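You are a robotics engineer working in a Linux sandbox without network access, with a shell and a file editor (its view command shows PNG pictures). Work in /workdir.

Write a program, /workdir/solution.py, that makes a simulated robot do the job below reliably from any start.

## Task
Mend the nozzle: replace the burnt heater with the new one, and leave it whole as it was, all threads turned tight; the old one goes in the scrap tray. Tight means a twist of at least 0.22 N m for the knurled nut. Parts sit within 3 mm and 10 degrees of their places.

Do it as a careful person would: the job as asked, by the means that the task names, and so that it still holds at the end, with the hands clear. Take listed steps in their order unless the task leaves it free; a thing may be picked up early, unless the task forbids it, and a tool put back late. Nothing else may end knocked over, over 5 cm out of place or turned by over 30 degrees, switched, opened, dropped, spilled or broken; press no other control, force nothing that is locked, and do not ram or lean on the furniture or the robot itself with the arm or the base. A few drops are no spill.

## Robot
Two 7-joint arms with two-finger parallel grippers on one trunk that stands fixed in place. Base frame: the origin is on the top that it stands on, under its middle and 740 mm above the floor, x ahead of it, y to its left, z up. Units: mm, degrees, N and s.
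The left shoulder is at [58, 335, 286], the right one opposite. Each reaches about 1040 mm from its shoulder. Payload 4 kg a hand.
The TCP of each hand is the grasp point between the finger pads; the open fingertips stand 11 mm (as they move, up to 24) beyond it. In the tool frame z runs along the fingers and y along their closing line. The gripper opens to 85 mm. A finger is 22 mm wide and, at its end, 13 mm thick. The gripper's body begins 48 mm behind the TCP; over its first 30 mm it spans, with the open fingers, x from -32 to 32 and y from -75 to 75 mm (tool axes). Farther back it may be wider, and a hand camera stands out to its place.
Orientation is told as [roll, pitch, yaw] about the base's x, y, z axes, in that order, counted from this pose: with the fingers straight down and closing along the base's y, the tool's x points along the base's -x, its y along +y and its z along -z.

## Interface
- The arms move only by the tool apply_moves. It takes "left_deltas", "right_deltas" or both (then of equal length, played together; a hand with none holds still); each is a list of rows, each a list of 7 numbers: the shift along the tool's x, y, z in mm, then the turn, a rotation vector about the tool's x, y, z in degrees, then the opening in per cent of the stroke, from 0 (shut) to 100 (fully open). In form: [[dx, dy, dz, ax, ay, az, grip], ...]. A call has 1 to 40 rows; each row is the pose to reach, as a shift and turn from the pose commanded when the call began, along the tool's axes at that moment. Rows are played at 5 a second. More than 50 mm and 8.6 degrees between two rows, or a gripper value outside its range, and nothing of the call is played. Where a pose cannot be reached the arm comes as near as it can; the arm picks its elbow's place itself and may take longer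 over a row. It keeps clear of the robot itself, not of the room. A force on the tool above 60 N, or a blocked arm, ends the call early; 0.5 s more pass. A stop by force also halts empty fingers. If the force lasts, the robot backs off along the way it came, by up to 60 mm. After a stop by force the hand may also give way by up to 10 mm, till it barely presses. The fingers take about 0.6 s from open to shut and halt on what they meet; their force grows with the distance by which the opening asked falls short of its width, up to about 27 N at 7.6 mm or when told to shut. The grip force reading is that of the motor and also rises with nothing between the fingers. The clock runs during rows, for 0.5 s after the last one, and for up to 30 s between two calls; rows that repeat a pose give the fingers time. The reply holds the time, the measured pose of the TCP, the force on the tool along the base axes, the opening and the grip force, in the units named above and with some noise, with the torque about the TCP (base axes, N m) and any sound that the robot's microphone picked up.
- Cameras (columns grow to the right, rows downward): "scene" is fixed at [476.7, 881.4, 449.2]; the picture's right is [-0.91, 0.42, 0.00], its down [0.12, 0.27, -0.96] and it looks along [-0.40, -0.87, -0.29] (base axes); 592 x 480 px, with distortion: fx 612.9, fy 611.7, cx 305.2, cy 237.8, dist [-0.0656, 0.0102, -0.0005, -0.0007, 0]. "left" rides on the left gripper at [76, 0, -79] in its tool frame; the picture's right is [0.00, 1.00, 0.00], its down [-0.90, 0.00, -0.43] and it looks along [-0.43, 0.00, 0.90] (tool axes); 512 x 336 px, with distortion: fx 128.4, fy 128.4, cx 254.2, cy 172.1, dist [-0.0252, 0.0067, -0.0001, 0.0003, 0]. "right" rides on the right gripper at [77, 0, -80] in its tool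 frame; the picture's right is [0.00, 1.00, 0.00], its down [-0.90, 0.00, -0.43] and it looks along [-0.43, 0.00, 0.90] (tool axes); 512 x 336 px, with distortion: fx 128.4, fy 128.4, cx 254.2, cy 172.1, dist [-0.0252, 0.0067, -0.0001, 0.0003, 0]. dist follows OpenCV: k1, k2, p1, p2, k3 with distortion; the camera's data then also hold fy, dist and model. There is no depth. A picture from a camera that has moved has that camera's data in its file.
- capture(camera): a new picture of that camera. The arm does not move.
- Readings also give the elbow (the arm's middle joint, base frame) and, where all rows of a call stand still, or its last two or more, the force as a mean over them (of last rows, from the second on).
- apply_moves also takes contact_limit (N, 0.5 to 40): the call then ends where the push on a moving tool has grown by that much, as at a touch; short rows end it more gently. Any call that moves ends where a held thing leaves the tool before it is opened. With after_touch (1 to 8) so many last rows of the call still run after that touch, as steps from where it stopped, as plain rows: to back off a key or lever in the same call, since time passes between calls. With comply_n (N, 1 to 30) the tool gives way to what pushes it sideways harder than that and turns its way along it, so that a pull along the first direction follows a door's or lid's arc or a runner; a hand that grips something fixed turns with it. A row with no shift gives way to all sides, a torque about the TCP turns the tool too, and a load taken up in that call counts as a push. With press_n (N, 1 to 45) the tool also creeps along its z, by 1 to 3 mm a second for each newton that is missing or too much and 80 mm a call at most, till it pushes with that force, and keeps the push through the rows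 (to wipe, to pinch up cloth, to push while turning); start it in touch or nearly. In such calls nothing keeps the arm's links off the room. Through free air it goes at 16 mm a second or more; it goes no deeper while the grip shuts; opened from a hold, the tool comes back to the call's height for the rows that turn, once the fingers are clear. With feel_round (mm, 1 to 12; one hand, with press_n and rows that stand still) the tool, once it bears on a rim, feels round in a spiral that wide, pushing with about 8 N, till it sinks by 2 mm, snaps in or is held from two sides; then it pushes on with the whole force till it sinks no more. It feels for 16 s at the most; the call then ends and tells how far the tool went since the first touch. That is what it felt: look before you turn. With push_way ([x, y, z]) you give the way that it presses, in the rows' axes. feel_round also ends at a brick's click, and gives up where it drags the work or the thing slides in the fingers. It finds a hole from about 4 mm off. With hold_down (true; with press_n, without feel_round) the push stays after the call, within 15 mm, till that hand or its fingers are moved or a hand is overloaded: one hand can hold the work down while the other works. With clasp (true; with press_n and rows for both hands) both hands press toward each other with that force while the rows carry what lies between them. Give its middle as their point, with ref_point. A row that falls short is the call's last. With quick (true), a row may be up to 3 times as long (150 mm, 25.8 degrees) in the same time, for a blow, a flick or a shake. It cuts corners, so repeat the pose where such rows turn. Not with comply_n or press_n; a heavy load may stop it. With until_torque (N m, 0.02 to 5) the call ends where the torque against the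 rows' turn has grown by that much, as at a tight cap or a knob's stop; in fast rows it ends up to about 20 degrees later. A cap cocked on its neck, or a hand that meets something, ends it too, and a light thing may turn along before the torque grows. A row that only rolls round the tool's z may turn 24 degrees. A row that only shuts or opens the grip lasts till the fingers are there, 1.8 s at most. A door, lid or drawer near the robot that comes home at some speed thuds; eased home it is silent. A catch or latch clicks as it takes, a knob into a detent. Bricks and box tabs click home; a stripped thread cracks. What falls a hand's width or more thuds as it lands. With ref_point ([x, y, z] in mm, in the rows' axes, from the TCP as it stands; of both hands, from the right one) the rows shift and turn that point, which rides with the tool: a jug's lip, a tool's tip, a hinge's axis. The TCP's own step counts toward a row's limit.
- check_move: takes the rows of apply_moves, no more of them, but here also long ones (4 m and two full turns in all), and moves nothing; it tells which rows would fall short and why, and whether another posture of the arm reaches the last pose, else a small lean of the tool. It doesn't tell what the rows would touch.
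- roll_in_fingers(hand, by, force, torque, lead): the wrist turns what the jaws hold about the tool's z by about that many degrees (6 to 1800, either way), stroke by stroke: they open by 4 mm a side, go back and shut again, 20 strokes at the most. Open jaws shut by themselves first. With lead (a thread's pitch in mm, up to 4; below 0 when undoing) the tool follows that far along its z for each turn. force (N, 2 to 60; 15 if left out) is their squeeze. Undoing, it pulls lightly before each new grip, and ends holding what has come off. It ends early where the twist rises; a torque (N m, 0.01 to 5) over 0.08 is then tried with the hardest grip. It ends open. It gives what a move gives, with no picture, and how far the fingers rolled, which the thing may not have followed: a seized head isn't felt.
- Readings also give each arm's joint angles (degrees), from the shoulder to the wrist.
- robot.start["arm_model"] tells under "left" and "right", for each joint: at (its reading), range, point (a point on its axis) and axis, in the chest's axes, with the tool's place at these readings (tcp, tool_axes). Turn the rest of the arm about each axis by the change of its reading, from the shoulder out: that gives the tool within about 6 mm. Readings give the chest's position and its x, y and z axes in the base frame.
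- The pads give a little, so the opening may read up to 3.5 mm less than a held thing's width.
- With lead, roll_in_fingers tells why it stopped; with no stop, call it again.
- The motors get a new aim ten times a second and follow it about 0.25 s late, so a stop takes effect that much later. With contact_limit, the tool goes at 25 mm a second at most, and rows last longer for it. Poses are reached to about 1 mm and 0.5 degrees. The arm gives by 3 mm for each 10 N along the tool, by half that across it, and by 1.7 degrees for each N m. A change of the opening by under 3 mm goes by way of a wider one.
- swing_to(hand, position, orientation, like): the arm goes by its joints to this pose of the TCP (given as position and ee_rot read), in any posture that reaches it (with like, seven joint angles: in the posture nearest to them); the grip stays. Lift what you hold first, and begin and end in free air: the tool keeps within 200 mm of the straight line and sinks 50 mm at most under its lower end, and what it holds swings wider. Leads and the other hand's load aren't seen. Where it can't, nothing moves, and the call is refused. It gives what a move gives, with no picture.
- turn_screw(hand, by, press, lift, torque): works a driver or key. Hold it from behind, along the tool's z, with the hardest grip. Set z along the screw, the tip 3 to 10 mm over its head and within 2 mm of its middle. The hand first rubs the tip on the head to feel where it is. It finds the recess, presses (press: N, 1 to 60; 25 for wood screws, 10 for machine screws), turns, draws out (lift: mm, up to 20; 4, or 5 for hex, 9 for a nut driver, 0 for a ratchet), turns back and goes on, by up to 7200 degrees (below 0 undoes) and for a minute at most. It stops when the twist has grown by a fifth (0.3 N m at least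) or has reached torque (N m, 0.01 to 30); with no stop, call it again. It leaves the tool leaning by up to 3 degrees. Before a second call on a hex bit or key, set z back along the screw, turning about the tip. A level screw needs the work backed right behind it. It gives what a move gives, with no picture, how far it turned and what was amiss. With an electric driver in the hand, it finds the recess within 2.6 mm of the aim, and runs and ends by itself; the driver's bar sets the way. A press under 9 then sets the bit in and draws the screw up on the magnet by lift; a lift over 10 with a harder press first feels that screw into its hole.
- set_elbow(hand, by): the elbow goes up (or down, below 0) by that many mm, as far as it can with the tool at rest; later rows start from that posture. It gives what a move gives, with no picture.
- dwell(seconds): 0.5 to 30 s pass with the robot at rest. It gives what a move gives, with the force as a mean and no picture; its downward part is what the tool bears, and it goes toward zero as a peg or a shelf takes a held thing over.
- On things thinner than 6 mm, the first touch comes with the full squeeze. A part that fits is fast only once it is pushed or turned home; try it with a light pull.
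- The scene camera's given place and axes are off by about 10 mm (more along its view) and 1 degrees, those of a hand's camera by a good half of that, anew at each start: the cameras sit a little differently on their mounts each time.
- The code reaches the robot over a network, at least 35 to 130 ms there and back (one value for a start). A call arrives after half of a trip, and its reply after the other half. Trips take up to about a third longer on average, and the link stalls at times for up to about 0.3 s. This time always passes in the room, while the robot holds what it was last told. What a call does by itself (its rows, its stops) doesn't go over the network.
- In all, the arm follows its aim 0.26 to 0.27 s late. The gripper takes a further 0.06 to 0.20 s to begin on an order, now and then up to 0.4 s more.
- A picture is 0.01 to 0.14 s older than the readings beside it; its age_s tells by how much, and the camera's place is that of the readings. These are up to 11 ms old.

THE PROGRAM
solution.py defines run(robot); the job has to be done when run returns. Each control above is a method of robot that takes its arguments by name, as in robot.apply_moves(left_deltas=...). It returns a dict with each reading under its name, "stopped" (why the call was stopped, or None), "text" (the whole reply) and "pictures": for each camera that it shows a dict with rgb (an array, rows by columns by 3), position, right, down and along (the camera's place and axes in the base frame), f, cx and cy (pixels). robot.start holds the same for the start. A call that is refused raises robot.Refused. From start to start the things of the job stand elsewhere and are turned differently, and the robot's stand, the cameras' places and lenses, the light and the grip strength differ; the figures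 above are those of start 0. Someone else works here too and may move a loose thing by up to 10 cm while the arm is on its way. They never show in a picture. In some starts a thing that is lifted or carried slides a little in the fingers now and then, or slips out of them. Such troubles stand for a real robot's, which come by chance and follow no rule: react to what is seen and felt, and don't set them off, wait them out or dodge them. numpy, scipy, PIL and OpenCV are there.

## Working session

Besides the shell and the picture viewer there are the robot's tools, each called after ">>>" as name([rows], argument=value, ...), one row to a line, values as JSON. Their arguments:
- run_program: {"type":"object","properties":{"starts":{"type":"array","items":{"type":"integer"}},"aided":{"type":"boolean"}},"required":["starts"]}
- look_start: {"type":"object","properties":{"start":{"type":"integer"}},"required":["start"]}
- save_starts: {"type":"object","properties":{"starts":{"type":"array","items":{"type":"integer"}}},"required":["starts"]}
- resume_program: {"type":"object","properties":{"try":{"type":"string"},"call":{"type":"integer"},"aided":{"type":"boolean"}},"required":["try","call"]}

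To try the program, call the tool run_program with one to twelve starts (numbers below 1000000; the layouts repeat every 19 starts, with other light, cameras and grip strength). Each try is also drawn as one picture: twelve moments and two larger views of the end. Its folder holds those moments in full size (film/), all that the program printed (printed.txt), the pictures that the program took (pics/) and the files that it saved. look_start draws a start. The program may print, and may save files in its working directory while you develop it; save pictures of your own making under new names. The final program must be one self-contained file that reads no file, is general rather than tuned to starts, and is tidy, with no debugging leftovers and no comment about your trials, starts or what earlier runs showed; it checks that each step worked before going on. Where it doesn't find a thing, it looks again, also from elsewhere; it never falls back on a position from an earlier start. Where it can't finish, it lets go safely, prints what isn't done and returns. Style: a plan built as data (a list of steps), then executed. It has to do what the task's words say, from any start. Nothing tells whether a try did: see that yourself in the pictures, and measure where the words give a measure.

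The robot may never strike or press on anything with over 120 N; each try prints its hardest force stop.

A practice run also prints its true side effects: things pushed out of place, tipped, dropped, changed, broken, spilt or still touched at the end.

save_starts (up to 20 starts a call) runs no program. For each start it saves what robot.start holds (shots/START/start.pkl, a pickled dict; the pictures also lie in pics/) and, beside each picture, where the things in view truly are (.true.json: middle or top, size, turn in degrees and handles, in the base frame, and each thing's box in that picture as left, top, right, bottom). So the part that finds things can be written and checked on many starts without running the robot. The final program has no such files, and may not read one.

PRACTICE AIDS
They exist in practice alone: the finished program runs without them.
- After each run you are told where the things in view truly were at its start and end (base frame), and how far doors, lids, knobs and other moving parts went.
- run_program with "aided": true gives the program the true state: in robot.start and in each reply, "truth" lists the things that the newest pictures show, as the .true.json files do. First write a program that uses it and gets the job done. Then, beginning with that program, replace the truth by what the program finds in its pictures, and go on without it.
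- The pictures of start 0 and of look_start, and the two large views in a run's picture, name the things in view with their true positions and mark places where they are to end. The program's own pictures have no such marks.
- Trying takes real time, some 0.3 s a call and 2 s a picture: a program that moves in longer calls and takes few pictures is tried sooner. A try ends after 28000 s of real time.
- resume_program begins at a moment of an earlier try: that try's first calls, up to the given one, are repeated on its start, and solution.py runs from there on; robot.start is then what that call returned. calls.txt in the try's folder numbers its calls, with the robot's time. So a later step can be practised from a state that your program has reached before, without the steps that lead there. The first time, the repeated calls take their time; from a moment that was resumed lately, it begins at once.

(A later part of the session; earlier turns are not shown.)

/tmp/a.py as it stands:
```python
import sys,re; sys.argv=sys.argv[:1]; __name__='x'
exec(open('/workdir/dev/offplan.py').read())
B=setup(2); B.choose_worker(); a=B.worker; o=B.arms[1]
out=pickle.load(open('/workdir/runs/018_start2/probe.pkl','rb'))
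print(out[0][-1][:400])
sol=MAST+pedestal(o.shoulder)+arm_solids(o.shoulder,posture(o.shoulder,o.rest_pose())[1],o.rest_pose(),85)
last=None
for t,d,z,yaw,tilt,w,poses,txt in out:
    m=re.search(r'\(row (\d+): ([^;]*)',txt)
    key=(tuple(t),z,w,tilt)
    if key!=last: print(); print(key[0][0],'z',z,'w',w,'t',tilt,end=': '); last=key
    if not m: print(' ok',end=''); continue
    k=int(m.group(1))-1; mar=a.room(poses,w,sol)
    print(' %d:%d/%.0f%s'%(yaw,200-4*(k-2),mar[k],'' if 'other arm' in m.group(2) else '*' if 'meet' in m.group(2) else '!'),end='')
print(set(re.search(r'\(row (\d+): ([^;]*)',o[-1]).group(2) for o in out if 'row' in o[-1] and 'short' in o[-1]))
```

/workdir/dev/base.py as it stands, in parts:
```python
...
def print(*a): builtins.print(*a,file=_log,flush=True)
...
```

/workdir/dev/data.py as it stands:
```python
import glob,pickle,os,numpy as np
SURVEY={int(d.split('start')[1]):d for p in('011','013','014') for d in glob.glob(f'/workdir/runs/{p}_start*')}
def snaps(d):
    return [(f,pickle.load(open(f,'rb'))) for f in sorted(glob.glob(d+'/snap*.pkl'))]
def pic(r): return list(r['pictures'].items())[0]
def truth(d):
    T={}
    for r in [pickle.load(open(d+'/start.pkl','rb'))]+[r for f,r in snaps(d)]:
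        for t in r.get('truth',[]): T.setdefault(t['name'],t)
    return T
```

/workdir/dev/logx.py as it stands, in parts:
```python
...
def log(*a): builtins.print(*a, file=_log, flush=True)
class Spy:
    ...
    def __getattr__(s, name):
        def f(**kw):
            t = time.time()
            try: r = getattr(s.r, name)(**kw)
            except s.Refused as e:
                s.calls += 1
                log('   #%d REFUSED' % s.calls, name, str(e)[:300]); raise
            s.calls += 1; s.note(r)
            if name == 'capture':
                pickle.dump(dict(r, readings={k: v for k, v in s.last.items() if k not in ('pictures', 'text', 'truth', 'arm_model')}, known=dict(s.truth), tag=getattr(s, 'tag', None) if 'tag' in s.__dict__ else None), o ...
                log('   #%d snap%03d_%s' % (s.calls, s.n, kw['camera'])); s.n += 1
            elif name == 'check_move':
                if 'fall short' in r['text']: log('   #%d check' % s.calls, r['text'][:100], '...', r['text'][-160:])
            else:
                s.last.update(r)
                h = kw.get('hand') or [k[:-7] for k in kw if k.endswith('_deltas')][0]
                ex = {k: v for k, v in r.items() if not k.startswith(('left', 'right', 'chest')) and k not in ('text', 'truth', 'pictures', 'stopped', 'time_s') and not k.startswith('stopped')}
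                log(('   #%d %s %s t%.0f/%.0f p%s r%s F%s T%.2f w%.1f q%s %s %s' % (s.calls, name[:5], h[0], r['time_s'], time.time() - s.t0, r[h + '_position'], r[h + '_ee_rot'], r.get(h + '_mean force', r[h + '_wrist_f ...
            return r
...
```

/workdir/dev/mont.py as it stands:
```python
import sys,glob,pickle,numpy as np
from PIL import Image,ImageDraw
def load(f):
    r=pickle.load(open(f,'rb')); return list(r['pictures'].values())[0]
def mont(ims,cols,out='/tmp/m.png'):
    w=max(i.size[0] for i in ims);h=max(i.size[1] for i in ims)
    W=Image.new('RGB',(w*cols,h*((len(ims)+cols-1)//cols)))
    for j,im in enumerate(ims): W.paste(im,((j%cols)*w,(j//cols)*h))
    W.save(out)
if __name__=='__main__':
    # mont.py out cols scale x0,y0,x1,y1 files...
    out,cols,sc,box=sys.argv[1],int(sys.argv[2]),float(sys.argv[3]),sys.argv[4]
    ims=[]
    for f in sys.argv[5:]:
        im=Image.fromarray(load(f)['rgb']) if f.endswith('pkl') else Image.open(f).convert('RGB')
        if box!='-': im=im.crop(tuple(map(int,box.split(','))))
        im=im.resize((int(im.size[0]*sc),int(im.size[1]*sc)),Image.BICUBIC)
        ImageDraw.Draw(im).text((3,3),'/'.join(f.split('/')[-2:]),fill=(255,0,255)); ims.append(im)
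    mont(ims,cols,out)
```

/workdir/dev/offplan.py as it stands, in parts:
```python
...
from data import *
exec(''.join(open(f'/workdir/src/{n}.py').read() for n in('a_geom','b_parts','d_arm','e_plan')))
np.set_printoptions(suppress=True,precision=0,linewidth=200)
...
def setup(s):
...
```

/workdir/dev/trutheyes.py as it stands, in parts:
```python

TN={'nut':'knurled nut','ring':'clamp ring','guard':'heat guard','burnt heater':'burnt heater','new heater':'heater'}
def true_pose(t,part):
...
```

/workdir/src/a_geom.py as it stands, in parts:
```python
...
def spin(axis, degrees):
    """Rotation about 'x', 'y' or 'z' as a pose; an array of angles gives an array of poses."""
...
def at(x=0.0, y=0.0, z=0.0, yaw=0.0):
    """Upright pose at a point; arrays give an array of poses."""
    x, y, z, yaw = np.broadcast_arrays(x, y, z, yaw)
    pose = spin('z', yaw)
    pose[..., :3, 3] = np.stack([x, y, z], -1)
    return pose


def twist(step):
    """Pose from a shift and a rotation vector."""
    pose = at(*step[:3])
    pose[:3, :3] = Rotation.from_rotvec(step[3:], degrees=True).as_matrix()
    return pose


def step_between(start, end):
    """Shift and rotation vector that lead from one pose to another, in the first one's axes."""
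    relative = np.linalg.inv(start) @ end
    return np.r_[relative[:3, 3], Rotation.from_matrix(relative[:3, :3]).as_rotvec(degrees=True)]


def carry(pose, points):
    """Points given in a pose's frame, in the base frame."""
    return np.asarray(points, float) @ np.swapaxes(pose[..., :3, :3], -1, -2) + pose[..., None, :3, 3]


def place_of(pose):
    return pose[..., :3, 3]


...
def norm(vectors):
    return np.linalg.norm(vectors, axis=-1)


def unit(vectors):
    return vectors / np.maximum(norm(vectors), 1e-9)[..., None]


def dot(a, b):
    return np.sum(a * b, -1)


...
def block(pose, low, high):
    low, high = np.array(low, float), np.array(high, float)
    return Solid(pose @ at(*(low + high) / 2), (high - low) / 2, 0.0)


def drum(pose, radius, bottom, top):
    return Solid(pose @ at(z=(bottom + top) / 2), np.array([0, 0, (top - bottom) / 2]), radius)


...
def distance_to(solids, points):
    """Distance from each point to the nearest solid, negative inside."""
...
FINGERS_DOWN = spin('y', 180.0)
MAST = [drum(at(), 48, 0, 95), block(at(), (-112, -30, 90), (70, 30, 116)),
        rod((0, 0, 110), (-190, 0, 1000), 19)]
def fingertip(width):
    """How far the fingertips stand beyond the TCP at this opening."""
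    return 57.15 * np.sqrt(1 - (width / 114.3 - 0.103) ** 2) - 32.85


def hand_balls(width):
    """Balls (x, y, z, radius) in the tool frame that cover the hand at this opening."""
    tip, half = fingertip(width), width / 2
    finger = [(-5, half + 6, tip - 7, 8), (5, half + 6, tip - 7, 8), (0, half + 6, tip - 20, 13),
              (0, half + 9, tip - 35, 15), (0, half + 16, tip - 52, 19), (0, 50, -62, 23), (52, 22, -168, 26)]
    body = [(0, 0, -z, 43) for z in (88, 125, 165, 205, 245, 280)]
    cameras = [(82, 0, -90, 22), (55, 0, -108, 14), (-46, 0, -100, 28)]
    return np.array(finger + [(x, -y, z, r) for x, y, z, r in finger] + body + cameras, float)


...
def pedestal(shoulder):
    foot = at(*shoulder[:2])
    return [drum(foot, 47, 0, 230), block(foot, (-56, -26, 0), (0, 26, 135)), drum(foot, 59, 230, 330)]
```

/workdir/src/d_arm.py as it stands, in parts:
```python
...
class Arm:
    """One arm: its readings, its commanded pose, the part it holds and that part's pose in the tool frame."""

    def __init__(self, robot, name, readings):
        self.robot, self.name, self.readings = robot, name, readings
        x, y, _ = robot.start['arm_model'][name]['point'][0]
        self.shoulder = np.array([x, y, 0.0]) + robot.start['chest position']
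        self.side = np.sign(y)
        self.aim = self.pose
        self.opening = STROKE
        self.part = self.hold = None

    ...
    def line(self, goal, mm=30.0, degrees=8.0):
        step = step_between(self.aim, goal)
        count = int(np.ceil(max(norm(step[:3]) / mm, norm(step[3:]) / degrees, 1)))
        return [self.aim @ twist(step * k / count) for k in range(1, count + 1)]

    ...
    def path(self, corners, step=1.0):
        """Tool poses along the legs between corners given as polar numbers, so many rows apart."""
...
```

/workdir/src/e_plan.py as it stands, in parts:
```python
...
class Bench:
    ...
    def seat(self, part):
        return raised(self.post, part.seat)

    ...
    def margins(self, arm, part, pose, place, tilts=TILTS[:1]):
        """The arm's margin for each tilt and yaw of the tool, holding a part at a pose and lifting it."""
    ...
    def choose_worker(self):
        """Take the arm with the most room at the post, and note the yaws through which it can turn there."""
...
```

```bash
cd /workdir && sed -i 's/(0, 50, -62, 23), (52, 22, -168, 26)\]/(0, 57, -64, 29), (52, 22, -168, 26)]/; s/(-46, 0, -100, 28)/(-38, 0, -100, 25)/; s/drum(foot, 59, 230, 330)/drum(foot, 53, 230, 330)/; s/(82, 0, -90, 22)/(82, 0, -90, 23)/' src/a_geom.py && python /tmp/a.py | sed -n '3,12p;22,24p' && cat > /tmp/b.py <<'EOF'
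import sys; sys.argv=sys.argv[:1]; __name__='x'
exec(open('/workdir/dev/offplan.py').read())
for s in (2,8,13,18):
    B=setup(s); B.choose_worker(); a=B.worker; n=B.parts['nut']
    print(B.work_yaws[[0,-1]],B.margins(a,n,B.seat(n),'post')[0])
EOF
python /tmp/b.py
```

```text
60.0 z 25 w 85 t 0:  6:136/7* 36:148/-4* 66:136/7* 96:120/0* 126:132/-1* 156:112/-7* 186:104/2 216:108/-2 246:108/5 276:116/-54 306:132/-9* 336:116/-4*
60.0 z 109 w 85 t 0:  6:136/1 36:148/-4 66:140/5 96:124/4 126:132/-1* 156:112/-7 186:108/5 216:108/-2* 246:108/5 276:112/-55 306:132/-9* 336:120/0
60.0 z 144 w 85 t 0:  6:140/4 36:152/-6 66:140/4 96:128/8 126:132/-1* 156:116/-4 186:112/3 216:108/-8 246:112/3 276:116/-54 306:132/-9* 336:120/0
60.0 z 185 w 85 t 0:  6:132/-2 36:156/-2 66:140/4 96:124/-2 126:132/-7 156:116/-10 186:112/3 216:112/-4 246:112/3 276:116/-54 306:132/-9 336:112/-13
60.0 z 225 w 85 t 0:  6:112/-18 36:144/-14 66:132/-3 96:108/-17 126:136/-3 156:120/-6 186:104/-4 216:108/-8 246:112/3 276:108/-55 306:136/-9 336:120/-6
60.0 z 25 w 59 t 0:  6:136/7* 36:148/-4* 66:136/7* 96:120/0* 126:132/-1* 156:112/-7* 186:104/2 216:108/-2 246:108/5 276:116/-54 306:132/-9* 336:116/-4*
60.0 z 109 w 59 t 0:  6:136/1 36:148/-4 66:140/5 96:124/4 126:132/-1* 156:112/-7 186:108/5 216:108/-2* 246:108/5 276:112/-55 306:132/-9* 336:120/0
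60.0 z 144 w 59 t 0:  6:140/4 36:152/-6 66:140/4 96:128/8 126:132/-1* 156:116/-4 186:112/3 216:108/-8 246:112/3 276:116/-54 306:132/-9* 336:120/0
60.0 z 185 w 59 t 0:  6:132/-2 36:156/-2 66:140/4 96:124/-2 126:132/-7 156:116/-10 186:112/3 216:112/-4 246:112/3 276:116/-54 306:132/-9 336:112/-13
60.0 z 225 w 59 t 0:  6:112/-18 36:144/-14 66:132/-3 96:108/-17 126:136/-3 156:120/-6 186:104/-4 216:108/-8 246:112/3 276:108/-55 306:136/-9 336:120/-6
60.0 z 22 w 74 t -30:  ok
60.0 z 55 w 74 t -30:  ok
60.0 z 110 w 74 t -30:  ok
[150. 240.] [  3.  -4. -14. -21. -22. -16.  -7.   2.   7.  13.   6.   1.  -2.  -3.  -0.   5.  12.  21.  30.  25.  22.  20.  20.  22.  21.   1. -19. -39. -59. -41. -21.  -3.  -0.   5.  12.   8.]
[120. 210.] [  3.   8.  12.   5.   0.  -3. -22. -42. -58. -38. -18.   2.  22.  22.  20.  21.  22.  25.  30.  21.  12.   5.   0.  -3.  -2.   1.   7.  14.   7.   3.  -6. -16. -21. -21. -14.  -4.]
[120. 270.] [ 19.  13.  10.   9.  11.   5. -15. -35. -55. -45. -25.  -5.  15.  33.  35.  39.  36.  27.  19.  13.  10.   9.  11.  15.  22.  21.  15.   9.  -2.  -9. -10.  -7.   2.  13.  17.  23.]
[340. 600.] [ 43.  35.  31.  30.  35.  43.  53.  58.  63.  57.  52.  49.  49.  52.  56.  63.  71.  74.  74.  74.  72.  72.  73.  53.  33.  13.  -7. -27. -47. -53. -33. -13.   7.  27.  47.  54.]
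```

```bash
cd /workdir
sed -i 's/cameras = \[(82, 0, -90, 23), (55/cameras = [(80, -14, -90, 22), (80, 14, -90, 22), (55/' src/a_geom.py
cat > src/c_vision.py <<'EOF'


# ---------------------------------------------------------------- pictures

def ramp(values, low, high):
    return np.clip((values - low) / (high - low), 0, 1)


class View:
    """A picture, sorted by colour, with its camera's place and what of the robot may block its sight."""

    def __init__(self, camera, picture, blockers):
        self.camera, self.picture, self.blockers = camera, picture, blockers
        self.frame = at(*picture['position'])
        self.frame[:3, :3] = np.transpose([picture[axis] for axis in ('right', 'down', 'along')])
        rgb = picture['rgb'].astype(np.float32)
        self.rgb = rgb / np.median(rgb[:len(rgb) // 2 + 20].reshape(-1, 3), 0).clip(20)
        red, green, blue = cv2.split(self.rgb)
        bright = self.rgb.max(-1)
        shades = {'blue': blue - np.maximum(red, green),
                  'red': red - np.maximum(green, blue) - np.maximum(green - blue, 0),
                  'yellow': np.minimum(red, green) - blue}
        self.maps = {name: ramp(shade / (bright + 0.15), 0.1, 0.3) for name, shade in shades.items()}
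        self.maps['black'] = ramp(bright, 0.55, 0.35)
        self.maps['white'] = 2 * self.rgb.min(-1)
        self.maps['grey'] = 1 - np.max([self.maps[name] for name in ('red', 'yellow')], 0)

    def pixels(self, points):
        """Columns and rows of points given in the camera's frame, and which of them are in the picture."""
        picture, depth = self.picture, np.maximum(points[..., 2], 1)
        k1, k2, p1, p2, k3 = (float(k) for k in picture['dist'])
        x, y = points[..., 0] / depth, points[..., 1] / depth
        r2 = np.minimum(x * x + y * y, 9)
        stretch = 1 + r2 * (k1 + r2 * (k2 + r2 * k3))
        u = float(picture['f']) * (x * stretch + 2 * p1 * x * y + p2 * (r2 + 2 * x * x)) + float(picture['cx'])
        v = float(picture['fy']) * (y * stretch + 2 * p2 * x * y + p1 * (r2 + 2 * y * y)) + float(picture['cy'])
        rows, columns = self.rgb.shape[:2]
        return u, v, (depth > 20) & (u > 1) & (u < columns - 2) & (v > 1) & (v < rows - 2)

    def sample(self, image, points):
        u, v, _ = self.pixels(points.astype(np.float32))
        return cv2.remap(image, u, v, cv2.INTER_LINEAR, borderMode=cv2.BORDER_REPLICATE)


def in_sight(eye, points, solids):
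    """Which points no solid hides from the eye."""
    way = eye - points
    steps = np.minimum(np.r_[6:200:6, 200:700:15][:, None], norm(way) - 25)
    return np.min(distance_to(solids, points + steps[..., None] * unit(way)), 0) > 1.0


# ---------------------------------------------------------------- matching shapes to pictures

Prism = namedtuple('Prism', 'pose rim normals height colour')


def round_prism(radius, bottom, top, colour, count=28):
    normals = spin('z', np.arange(count) * 360 / count)[:, :3, 0]
    return Prism(at(z=bottom), radius * normals, normals, top - bottom, colour)


def box_prism(low, high, colour, pose=np.eye(4), count=7):
    half, sides = np.subtract(high, low) / 2, spin('z', np.arange(0, 360, 90))[:, :3]
    rim = [(side[:, 0] + share * side[:, 1]) * half for side in sides for share in np.linspace(-0.8, 0.8, count)]
    return Prism(pose @ at(*(low + half)[:2], low[2]), np.array(rim), sides[:, :3, 0].repeat(count, 0), 2 * half[2], colour)


def edges(prism, eyes):
    """Points on a prism's edges for each eye, their outward steps across the sight, and their weights.

    The weights are 1 on the outline, 0.5 on edges inside it and 0 on hidden ones.
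    """
    eyes, up = eyes[:, None], np.array([0, 0, 1.0])
    side_seen = dot(eyes - prism.rim, prism.normals) > 0
    along = np.cross(up, prism.normals)
    pieces = [(prism.rim + z * up, along, np.where(side_seen & end_seen, 0.5, side_seen | end_seen))
              for z, end_seen in ((0, eyes[..., 2] < 0), (prism.height, eyes[..., 2] > prism.height))]
    radius = norm(prism.rim)
    if np.ptp(radius) < 0.01 and prism.height > 20:
        distance = np.maximum(norm(eyes[..., :2]), radius[0])
        turn = np.arctan2(eyes[..., 1], eyes[..., 0]) + np.repeat([1, -1], 5) * np.arccos(radius[0] / distance)
        z = np.tile(np.linspace(0.1, 0.9, 5), 2) * prism.height + 0 * turn
        pieces.append((np.stack([radius[0] * np.cos(turn), radius[0] * np.sin(turn), z], -1), up, distance > radius + 9))
    ...
EOF
echo
```

```text
(no output)
```

```bash
cd /workdir && python - <<'EOF'
s=open('/workdir/src/c_vision.py').read()
s=s[:s.index('def in_sight')]+'''def in_sight(eye, points, solids):
    """Which points no solid hides from the eye."""
    way = eye - points
    steps = np.minimum(np.r_[4:160:6, 160:700:18][:, None], norm(way) - 30)
    return np.min(distance_to(solids, points + steps[..., None] * unit(way)), 0) > -1.0


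# ---------------------------------------------------------------- matching shapes to pictures

Prism = namedtuple('Prism', 'pose rim normals height colour')
UP = np.array([0, 0, 1.0])


def round_prism(radius, bottom, top, colour, count=28):
    normals = spin('z', np.arange(count) * 360 / count)[:, :3, 0]
    return Prism(at(z=bottom), radius * normals, normals, top - bottom, colour)


def box_prism(low, high, colour, pose=np.eye(4), count=7):
    half, sides = np.subtract(high, low) / 2, spin('z', np.arange(0, 360, 90))[:, :3]
    rim = [(side[:, 0] + share * side[:, 1]) * half for side in sides for share in np.linspace(-0.8, 0.8, count)]
    return Prism(pose @ at(*(low + half)[:2], low[2]), np.array(rim), sides[..., 0].repeat(count, 0), 2 * half[2], colour)


def edges(prism, eyes):
    """For each eye: points on a prism's edges, unit steps outwards across the sight, and the edges' kinds.

    The kind is the number of faces seen at the edge: 0 for a hidden one, 1 on the outline and 2 inside it.
    """
    eyes = eyes[:, None]
    side_seen = (dot(eyes - prism.rim, prism.normals) > 0).astype(int)
    along = np.cross(UP, prism.normals)
    pieces = [(prism.rim, along, side_seen + (eyes[..., 2] < 0)),
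              (prism.rim + prism.height * UP, along, side_seen + (eyes[..., 2] > prism.height))]
    radius = norm(prism.rim)
    if np.ptp(radius) < 0.01 and prism.height > 20:
        distance = np.maximum(norm(eyes[..., :2]), radius[0])
        turn = np.arctan2(eyes[..., 1], eyes[..., 0]) + np.repeat([1, -1], 5) * np.arccos(radius[0] / distance)
        flanks = radius[0] * np.stack([np.cos(turn), np.sin(turn), 0 * turn], -1)
        pieces.append((flanks + np.tile(np.linspace(0.1, 0.9, 5), 2)[:, None] * prism.height * UP, UP,
                       (distance > radius[0] + 9) + np.zeros(10, int)))
    kinds = np.hstack([kind for *_, kind in pieces])
    points, along = (np.hstack([np.broadcast_to(piece[k], piece[2].shape + (3,)) for piece in pieces]) for k in (0, 1))
    across = unit(np.cross(points - eyes, along))
    return points, across * np.sign(dot(across, points - prism.height / 2 * UP))[..., None], kinds


def match(model, poses, view, frames, scale, by_colour, solids=()):
    """How well a model agrees with a view at each pose: the summed agreement of its edge points, and their weight.

    Each point compares the picture a step (scale, in mm) inside the edge with that a step outside,
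    by plain contrast and, to the share by_colour, by the prism's colour. Solids hide points as for the first pose.
    """
    total = weight = 0.0
    for prism in model:
        to_camera = np.linalg.inv(frames) @ poses @ prism.pose
        eyes = place_of(np.linalg.inv(to_camera))
        points, outward, kinds = edges(prism, eyes)
        step = outward * np.maximum(scale, 0.8 * to_camera[:, 2, 3] / view.picture['f'])[:, None, None]
        inner, outer = carry(to_camera, points - step), carry(to_camera, points + step)
        weights = np.array([0, 1, 0.5 * (1 - by_colour)])[kinds] * view.pixels(outer)[2]
        if solids:
            first = np.reshape(poses, (-1, 4, 4))[0] @ prism.pose
            weights *= in_sight(carry(first, eyes[:1]), carry(first, points[0]), solids + view.blockers)
        contrast = norm(view.sample(view.rgb, inner) - view.sample(view.rgb, outer))
        agreement = contrast / (contrast + 0.25)
        if prism.colour and by_colour:
            tint = view.sample(view.maps[prism.colour], inner) - view.sample(view.maps[prism.colour], outer)
            agreement += by_colour * (kinds == 1) * (np.clip(tint, -1, 1) - agreement)
        total, weight = total + np.sum(weights * agreement, -1), weight + np.sum(weights, -1)
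    return total, weight


def climb(score, spread, rounds, count=120):
    """Search for the best offsets by sampling ever more narrowly round the best ones so far.

    score(offsets, progress) rates the rows of offsets; the first row is the present guess.
    """
    chance, mean, cover = np.random.default_rng(0), np.zeros(len(spread)), np.diag(np.square(spread))
    weights = np.log((count // 4 + 1) / np.arange(1, count // 4 + 1))
    weights /= weights.sum()
    for progress in np.linspace(0, 1, rounds):
        steps = chance.multivariate_normal(0 * mean, cover, count // 2)
        steps = np.vstack([0 * mean, steps, -steps])
        best = steps[np.argsort(-score(mean + steps, progress))[:len(weights)]]
        mean, cover = mean + weights @ best, 0.3 * cover + 0.7 * (weights * best.T) @ best
    return mean
'''
open('/workdir/src/c_vision.py','w').write(s)
s=open('/workdir/src/a_geom.py').read()
a=s.index('def twist'); b=s.index('def step_between')
s=s[:a]+'''def twist(step):
    """Pose from a shift and a rotation vector; rows of them give an array of poses."""
    step = np.asarray(step, float)
    pose = at(*step.T[:3])
    pose[..., :3, :3] = Rotation.from_rotvec(step[..., 3:], degrees=True).as_matrix()
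    return pose


'''+s[b:]
s=s.replace("    return np.linalg.norm(vectors, axis=-1)","    return np.sqrt(dot(vectors, vectors))").replace("    return np.sum(a * b, -1)","    return np.einsum('...i,...i->...', a, b)")
open('/workdir/src/a_geom.py','w').write(s)
EOF
cat > dev/vlib.py <<'EOF'
import sys,time; sys.path.insert(0,'/workdir/dev')
from data import *
from mont import mont
from PIL import Image,ImageDraw
import os
for n in('a_geom','b_parts','c_vision','d_arm','e_plan','e_eyes'):
    if os.path.exists(f'/workdir/src/{n}.py'): exec(compile(open(f'/workdir/src/{n}.py').read(),n,'exec'))
np.set_printoptions(suppress=True,precision=2,linewidth=200)
def tool_of(rd,n):
    P=at(*rd[n+'_position']); P[:3,:3]=Rotation.from_euler('xyz',rd[n+'_ee_rot'],degrees=True).as_matrix(); return P@FINGERS_DOWN
def fingers(tool,w):
    tip=fingertip(w); out=[block(tool,(-32,-70,-80),(32,70,-48))]
    for s in(0,180): out+=[block(tool@spin('z',s),(-13,w/2-1,tip-45),(13,w/2+15,tip+2)),block(tool@spin('z',s),(-21,w/2+3,-60),(21,w/2+35,tip-36))]
    return out
def mkview(r):
    n,p=pic(r); rd=r['readings']; bl=[]
    if n!='scene': bl=fingers(tool_of(rd,n),rd[n+'_grip_width'])
    v=View(n,p,bl); v.r=r; return v
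def draw(model,pose,view,frame,solids=None,half=45,sc=4,text=''):
    T=np.linalg.inv(frame)@pose; u,v,_=view.pixels(carry(T@model[-1].pose,[(0,0,model[-1].height/2)])); 
    u2,v2,_=view.pixels(carry(T@model[0].pose,[(0,0,model[0].height/2)])); x0,y0=int((u[0]+u2[0])/2-half),int((v[0]+v2[0])/2-half)
    im=Image.fromarray(view.picture['rgb']).crop((x0,y0,x0+2*half,y0+2*half)).resize((2*half*sc,)*2,Image.BICUBIC); d=ImageDraw.Draw(im)
    for pr in model:
        Tc=T@pr.pose; e=place_of(np.linalg.inv(Tc))[None]; P,o,k=edges(pr,e); ok=k[0]>0
        if solids: ok&=in_sight(place_of(frame),carry(pose@pr.pose,P[0]),solids+view.blockers)
        u,v,_=view.pixels(carry(Tc,P[0]))
        for a,b,kk in zip(u[ok],v[ok],k[0][ok]):
            a,b=(a+.5-x0)*sc,(b+.5-y0)*sc; d.ellipse([a-1.2,b-1.2,a+1.2,b+1.2],fill=(0,255,0) if kk==1 else (0,255,255))
    d.text((2,2),text,fill=(255,0,255)); return im
def true_post(T):
    n=T['knurled nut']; return at(*n['centre'][:2],0,n['yaw']-90)
EOF
cat > /tmp/a.py <<'EOF'
exec(open('/workdir/dev/vlib.py').read())
def nozzle(dx=45,dy=50,h=10,r=26,z0=110,z1=119): return [box_prism((-dx,-dy,0),(dx,dy,h),'blue'),round_prism(r,z0,z1,'red',36)]
def stack(P): return [drum(P,29,10,50),drum(P,25.5,50,119),drum(P,18.5,119,135),drum(P,11,135,152),block(P,(-44,-14,44),(44,14,70))]+MAST+pedestal(np.array([58,335,286.]))+pedestal(np.array([58,-335,286.]))
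def calib(views,P0,model,rounds=36,count=200):
    sp=np.r_[4,4,3, 3.5,3.5,3.5,.4,.4,.4]
    def score(x,pr):
        poses=P0@at(x[:,0],x[:,1],0,x[:,2]); M=twist(x[:,3:]); sc=6*max(0,1-pr*2)**1.5; bc=float(np.interp(pr,(.3,.6),(.9,0)))
        sol=stack(poses[0])
        return sum(match(model,poses,v,v.frame@M,sc,bc,sol)[0] for v in views)-0.25*np.sum((x[:,3:]/sp[3:])**2,1)
    x=climb(score,sp,rounds,count); return P0@at(x[0],x[1],0,x[2]),x[3:],score(x[None],1)[0]
if __name__=='__main__':
  ims=[]
  for s in (1,4,5,6,7,10,11,12):
    S=snaps(SURVEY[s]); V=[mkview(r) for f,r in S]; k=[v.camera for v in V].index('scene'); W=V[k+1:]; T=truth(SURVEY[s]); P=true_post(T)
    t=time.time(); F,m,sc=calib(W,P@at(4,-3,0,3),nozzle())
    print(s,len(W),step_between(P,F)[[0,1,5]],m,round(sc,1),round(time.time()-t,1))
    if s in(1,6,11): ims+=[draw(nozzle(),F,v,v.frame@twist(m),stack(F),55,3) for v in W[1:6]]
  mont(ims,5)
EOF
export OMP_NUM_THREADS=1; python /tmp/a.py
```

```text
1 6 [  0.16  -0.7  -22.12] [-0.52  0.31  2.19 -0.34  0.07  0.06] 173.4 4.3
4 6 [0.79 0.53 8.59] [-4.2  -3.61 -3.32 -0.47  0.09 -0.09] 180.6 3.9
5 6 [ 1.05 -0.41  8.89] [ 4.43  1.16  6.68 -0.93  0.53  0.17] 182.4 3.9
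6 6 [0.21 0.6  9.13] [ 3.12 -4.14 -3.18 -0.72  0.52 -0.14] 184.2 3.4
7 6 [-0.37 -0.21 10.52] [-0.3  -0.89  0.24 -0.78  0.15  0.11] 188.0 3.1
10 6 [-0.27 -0.59 10.42] [ 0.67 -7.59 -4.71 -0.4   0.11 -0.03] 187.0 3.4
11 6 [-0.53 -0.46  7.07] [ 3.99 -5.19 -0.79 -0.88  0.25  0.07] 173.5 2.9
12 6 [-0.71 -0.05  9.35] [ 1.03  0.24 -4.83 -0.81  0.29  0.07] 183.3 3.9
```

View /tmp/m.png

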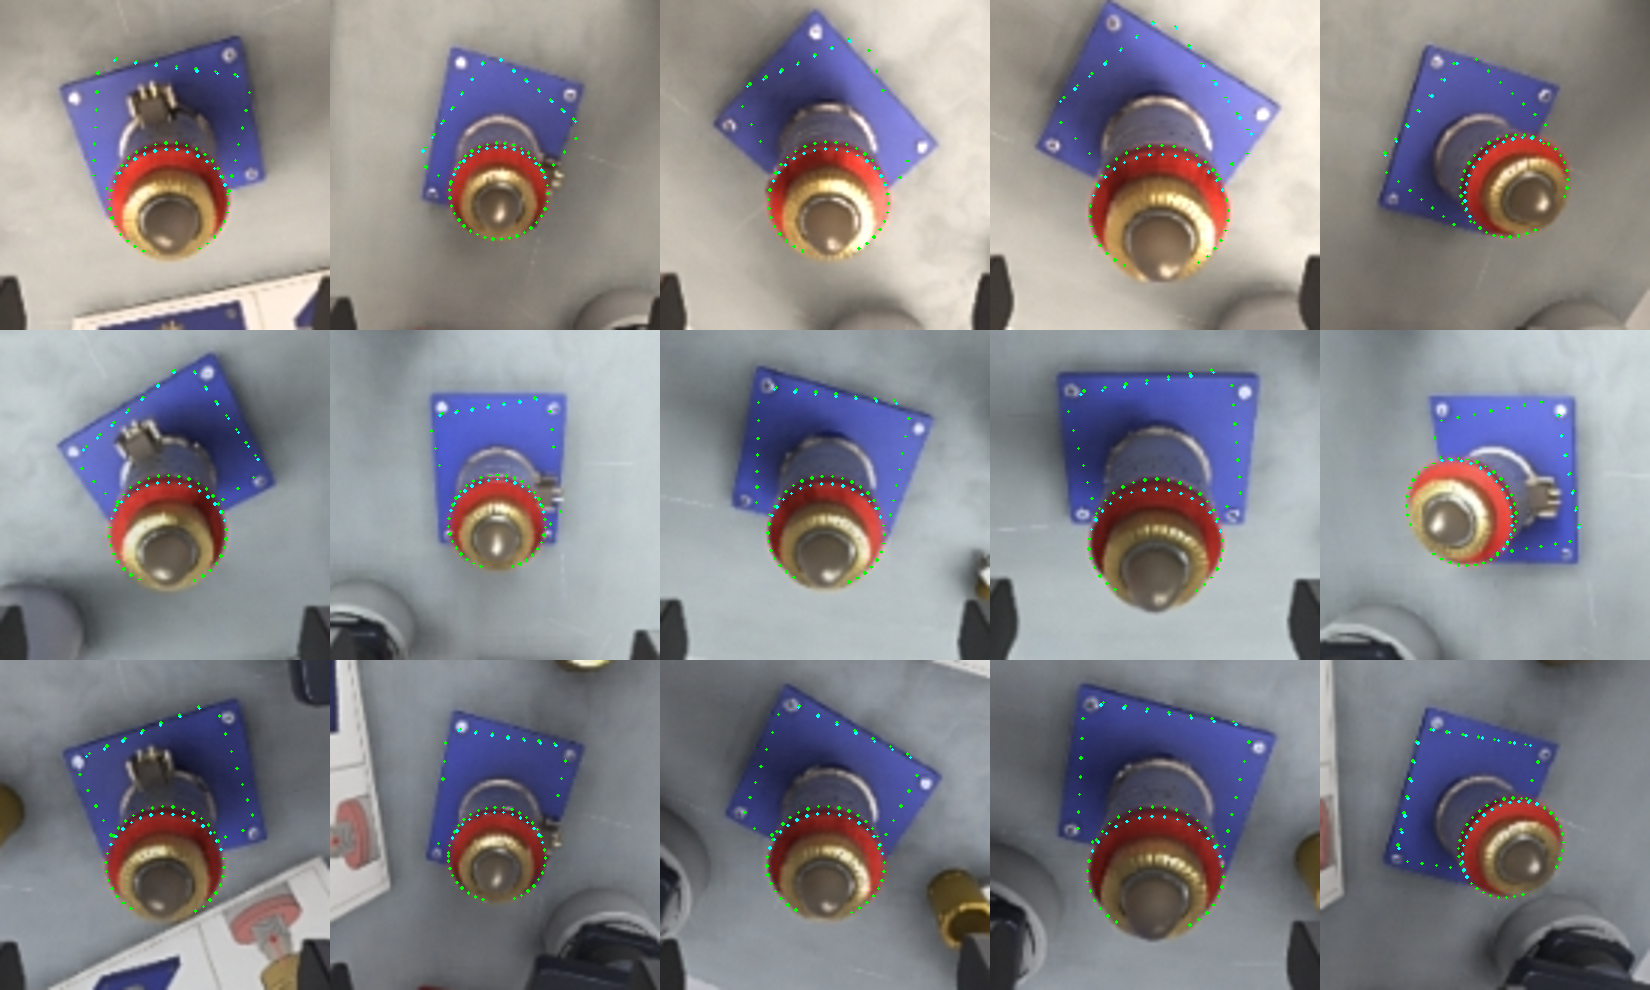

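```bash
cd /workdir && cat > /tmp/b.py <<'EOF'
__name__='x'; exec(open('/tmp/a.py').read())
from scipy.optimize import minimize
D=[]
d=np.array([55,55,10,26,110,119.])
for s in (1,4,5,6,7,10,11,12):
    S=snaps(SURVEY[s]); V=[mkview(r) for f,r in S]; k=[v.camera for v in V].index('scene'); W=V[k+1:]; T=truth(SURVEY[s]); P=true_post(T)
    F,m,sc=calib(W,P@at(4,-3,0,3),nozzle(*d)); print(s,len(W),step_between(P,F)[[0,1,5]],m,round(sc,1)); D.append((W,F,m))
for i,rng in((0,np.arange(52,58,.5)),(1,np.arange(52,58,.5)),(2,np.arange(5,15.)),(3,np.arange(25,27,.2)),(4,np.arange(108,112,.5)),(5,np.arange(117,121,.5))):
    o=[]
    for val in rng:
        e=d.copy(); e[i]=val; M=nozzle(*e)
        o.append(sum(match(M,F[None],v,v.frame@twist(m),0,0,stack(F))[0][0] for W,F,m in D for v in W))
    print(i,rng,np.round(o))
EOF
python /tmp/b.py
```

```text
1 6 [ 0.05 -0.37 10.52] [-0.83  1.69  3.19  0.13  0.16  0.05] 196.3
4 6 [0.86 0.67 8.52] [-3.85 -3.76 -5.01 -0.52 -0.09 -0.21] 195.4
5 6 [  1.06  -0.02 -10.81] [ 6.38  3.43  5.31 -0.2  -0.08  0.29] 203.1
6 6 [0.18 0.61 9.69] [ 1.79 -2.87 -4.69 -0.26  0.97 -0.03] 197.9
7 6 [-0.15 -0.02  9.71] [-0.75  1.04  0.15 -0.12  0.32  0.1 ] 205.9
10 6 [-0.3  -0.33 10.31] [ 0.18 -5.73 -5.76  0.23  0.33  0.04] 201.0
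11 6 [-0.49  0.22 11.97] [ 5.78 -2.82 -2.78 -0.05 -0.31  0.27] 193.9
12 6 [-0.83  0.01 11.35] [ 0.41  2.21 -6.4  -0.16  0.54  0.11] 197.1
0 [52.  52.5 53.  53.5 54.  54.5 55.  55.5 56.  56.5 57.  57.5] [1589. 1597. 1604. 1606. 1607. 1605. 1601. 1591. 1584. 1573. 1564. 1558.]
1 [52.  52.5 53.  53.5 54.  54.5 55.  55.5 56.  56.5 57.  57.5] [1538. 1549. 1562. 1574. 1586. 1595. 1601. 1602. 1600. 1597. 1593. 1590.]
2 [ 5.  6.  7.  8.  9. 10. 11. 12. 13. 14.] [1582. 1585. 1590. 1594. 1598. 1601. 1601. 1601. 1601. 1601.]
3 [25.  25.2 25.4 25.6 25.8 26.  26.2 26.4 26.6 26.8] [1506. 1536. 1563. 1583. 1596. 1601. 1599. 1589. 1573. 1549.]
4 [108.  108.5 109.  109.5 110.  110.5 111.  111.5] [1586. 1592. 1596. 1599. 1601. 1602. 1601. 1600.]
5 [117.  117.5 118.  118.5 119.  119.5 120.  120.5] [1582. 1592. 1599. 1602. 1601. 1597. 1588. 1576.]
```

```bash
cd /workdir && cat > /tmp/b.py <<'EOF'
__name__='x'; exec(open('/tmp/a.py').read())
ims=[]
for s in (7,):
    S=snaps(SURVEY[s]); V=[mkview(r) for f,r in S]; k=[v.camera for v in V].index('scene'); W=V[k+1:]; T=truth(SURVEY[s]); P=true_post(T)
    F,m,sc=calib(W,P,nozzle()[1:]); print(m)
    x,y=np.meshgrid(np.arange(-80,80,.4),np.arange(-80,80,.4))
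    for v in W:
        im=v.sample(v.picture['rgb'],carry(np.linalg.inv(v.frame@twist(m))@P,np.stack([x,y,0*x+10],-1).reshape(-1,3)).reshape(400,400,3))
        im=Image.fromarray(im); d=ImageDraw.Draw(im)
        for g in (-60,-50,-40,0,40,50,60): d.line([((g+80)*2.5,0),((g+80)*2.5,400)],fill=(0,255,0)); d.line([(0,(g+80)*2.5),(400,(g+80)*2.5)],fill=(0,255,0))
        ims.append(im)
mont(ims,3)
EOF
python /tmp/b.py
```

```text
[-0.25  1.25  0.79 -0.05  0.16  0.07]
```

View /tmp/m.png

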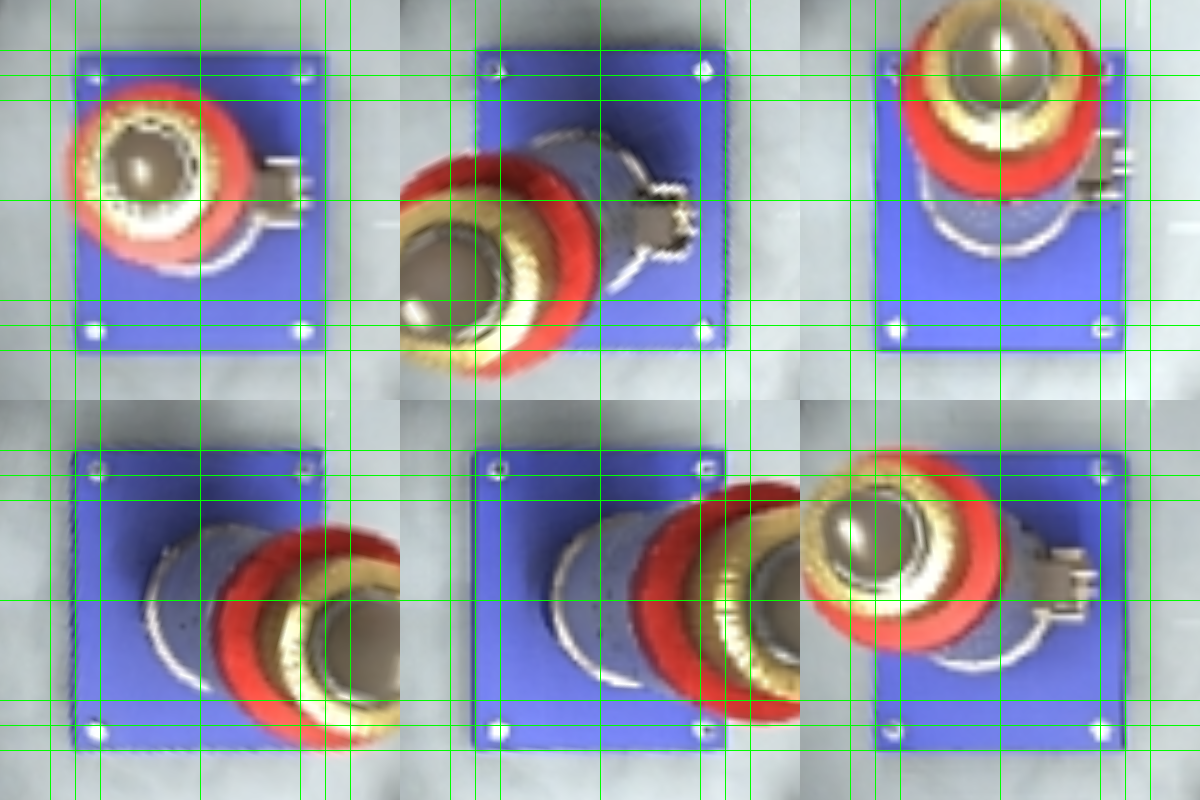

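```bash
cd /workdir; ls; ls src dev runs; wc -l src/*
```

```text
dev
pics
runs
shots
solution.py
src
start0
dev:
base.py
build.sh
cam.py
data.py
e1.py
e10.py
e2.py
e3.py
e4.py
e5.py
e6.py
e7.py
e8.py
e9.py
logx.py
mont.py
offplan.py
ov.py
trutheyes.py
vlib.py

runs:
002_start1
003_start7
004_start7
005_start7
006_start7
007_start7
008_start7
009_start7
010_start0
010_start16
010_start18
010_start2
011_start0
011_start16
011_start18
011_start2
012_start2
013_start1
013_start10
013_start2
013_start3
013_start4
013_start5
013_start6
013_start7
013_start8
013_start9
014_start11
014_start12
014_start13
014_start14
014_start15
014_start17
015_start1
016_start1
017_start16
017_start2
017_start8
018_start2

src:
a_geom.py
b_parts.py
c_vision.py
d_arm.py
e_plan.py
f_job.py
  198 src/a_geom.py
   79 src/b_parts.py
  131 src/c_vision.py
  186 src/d_arm.py
  161 src/e_plan.py
  271 src/f_job.py
 1026 total
```

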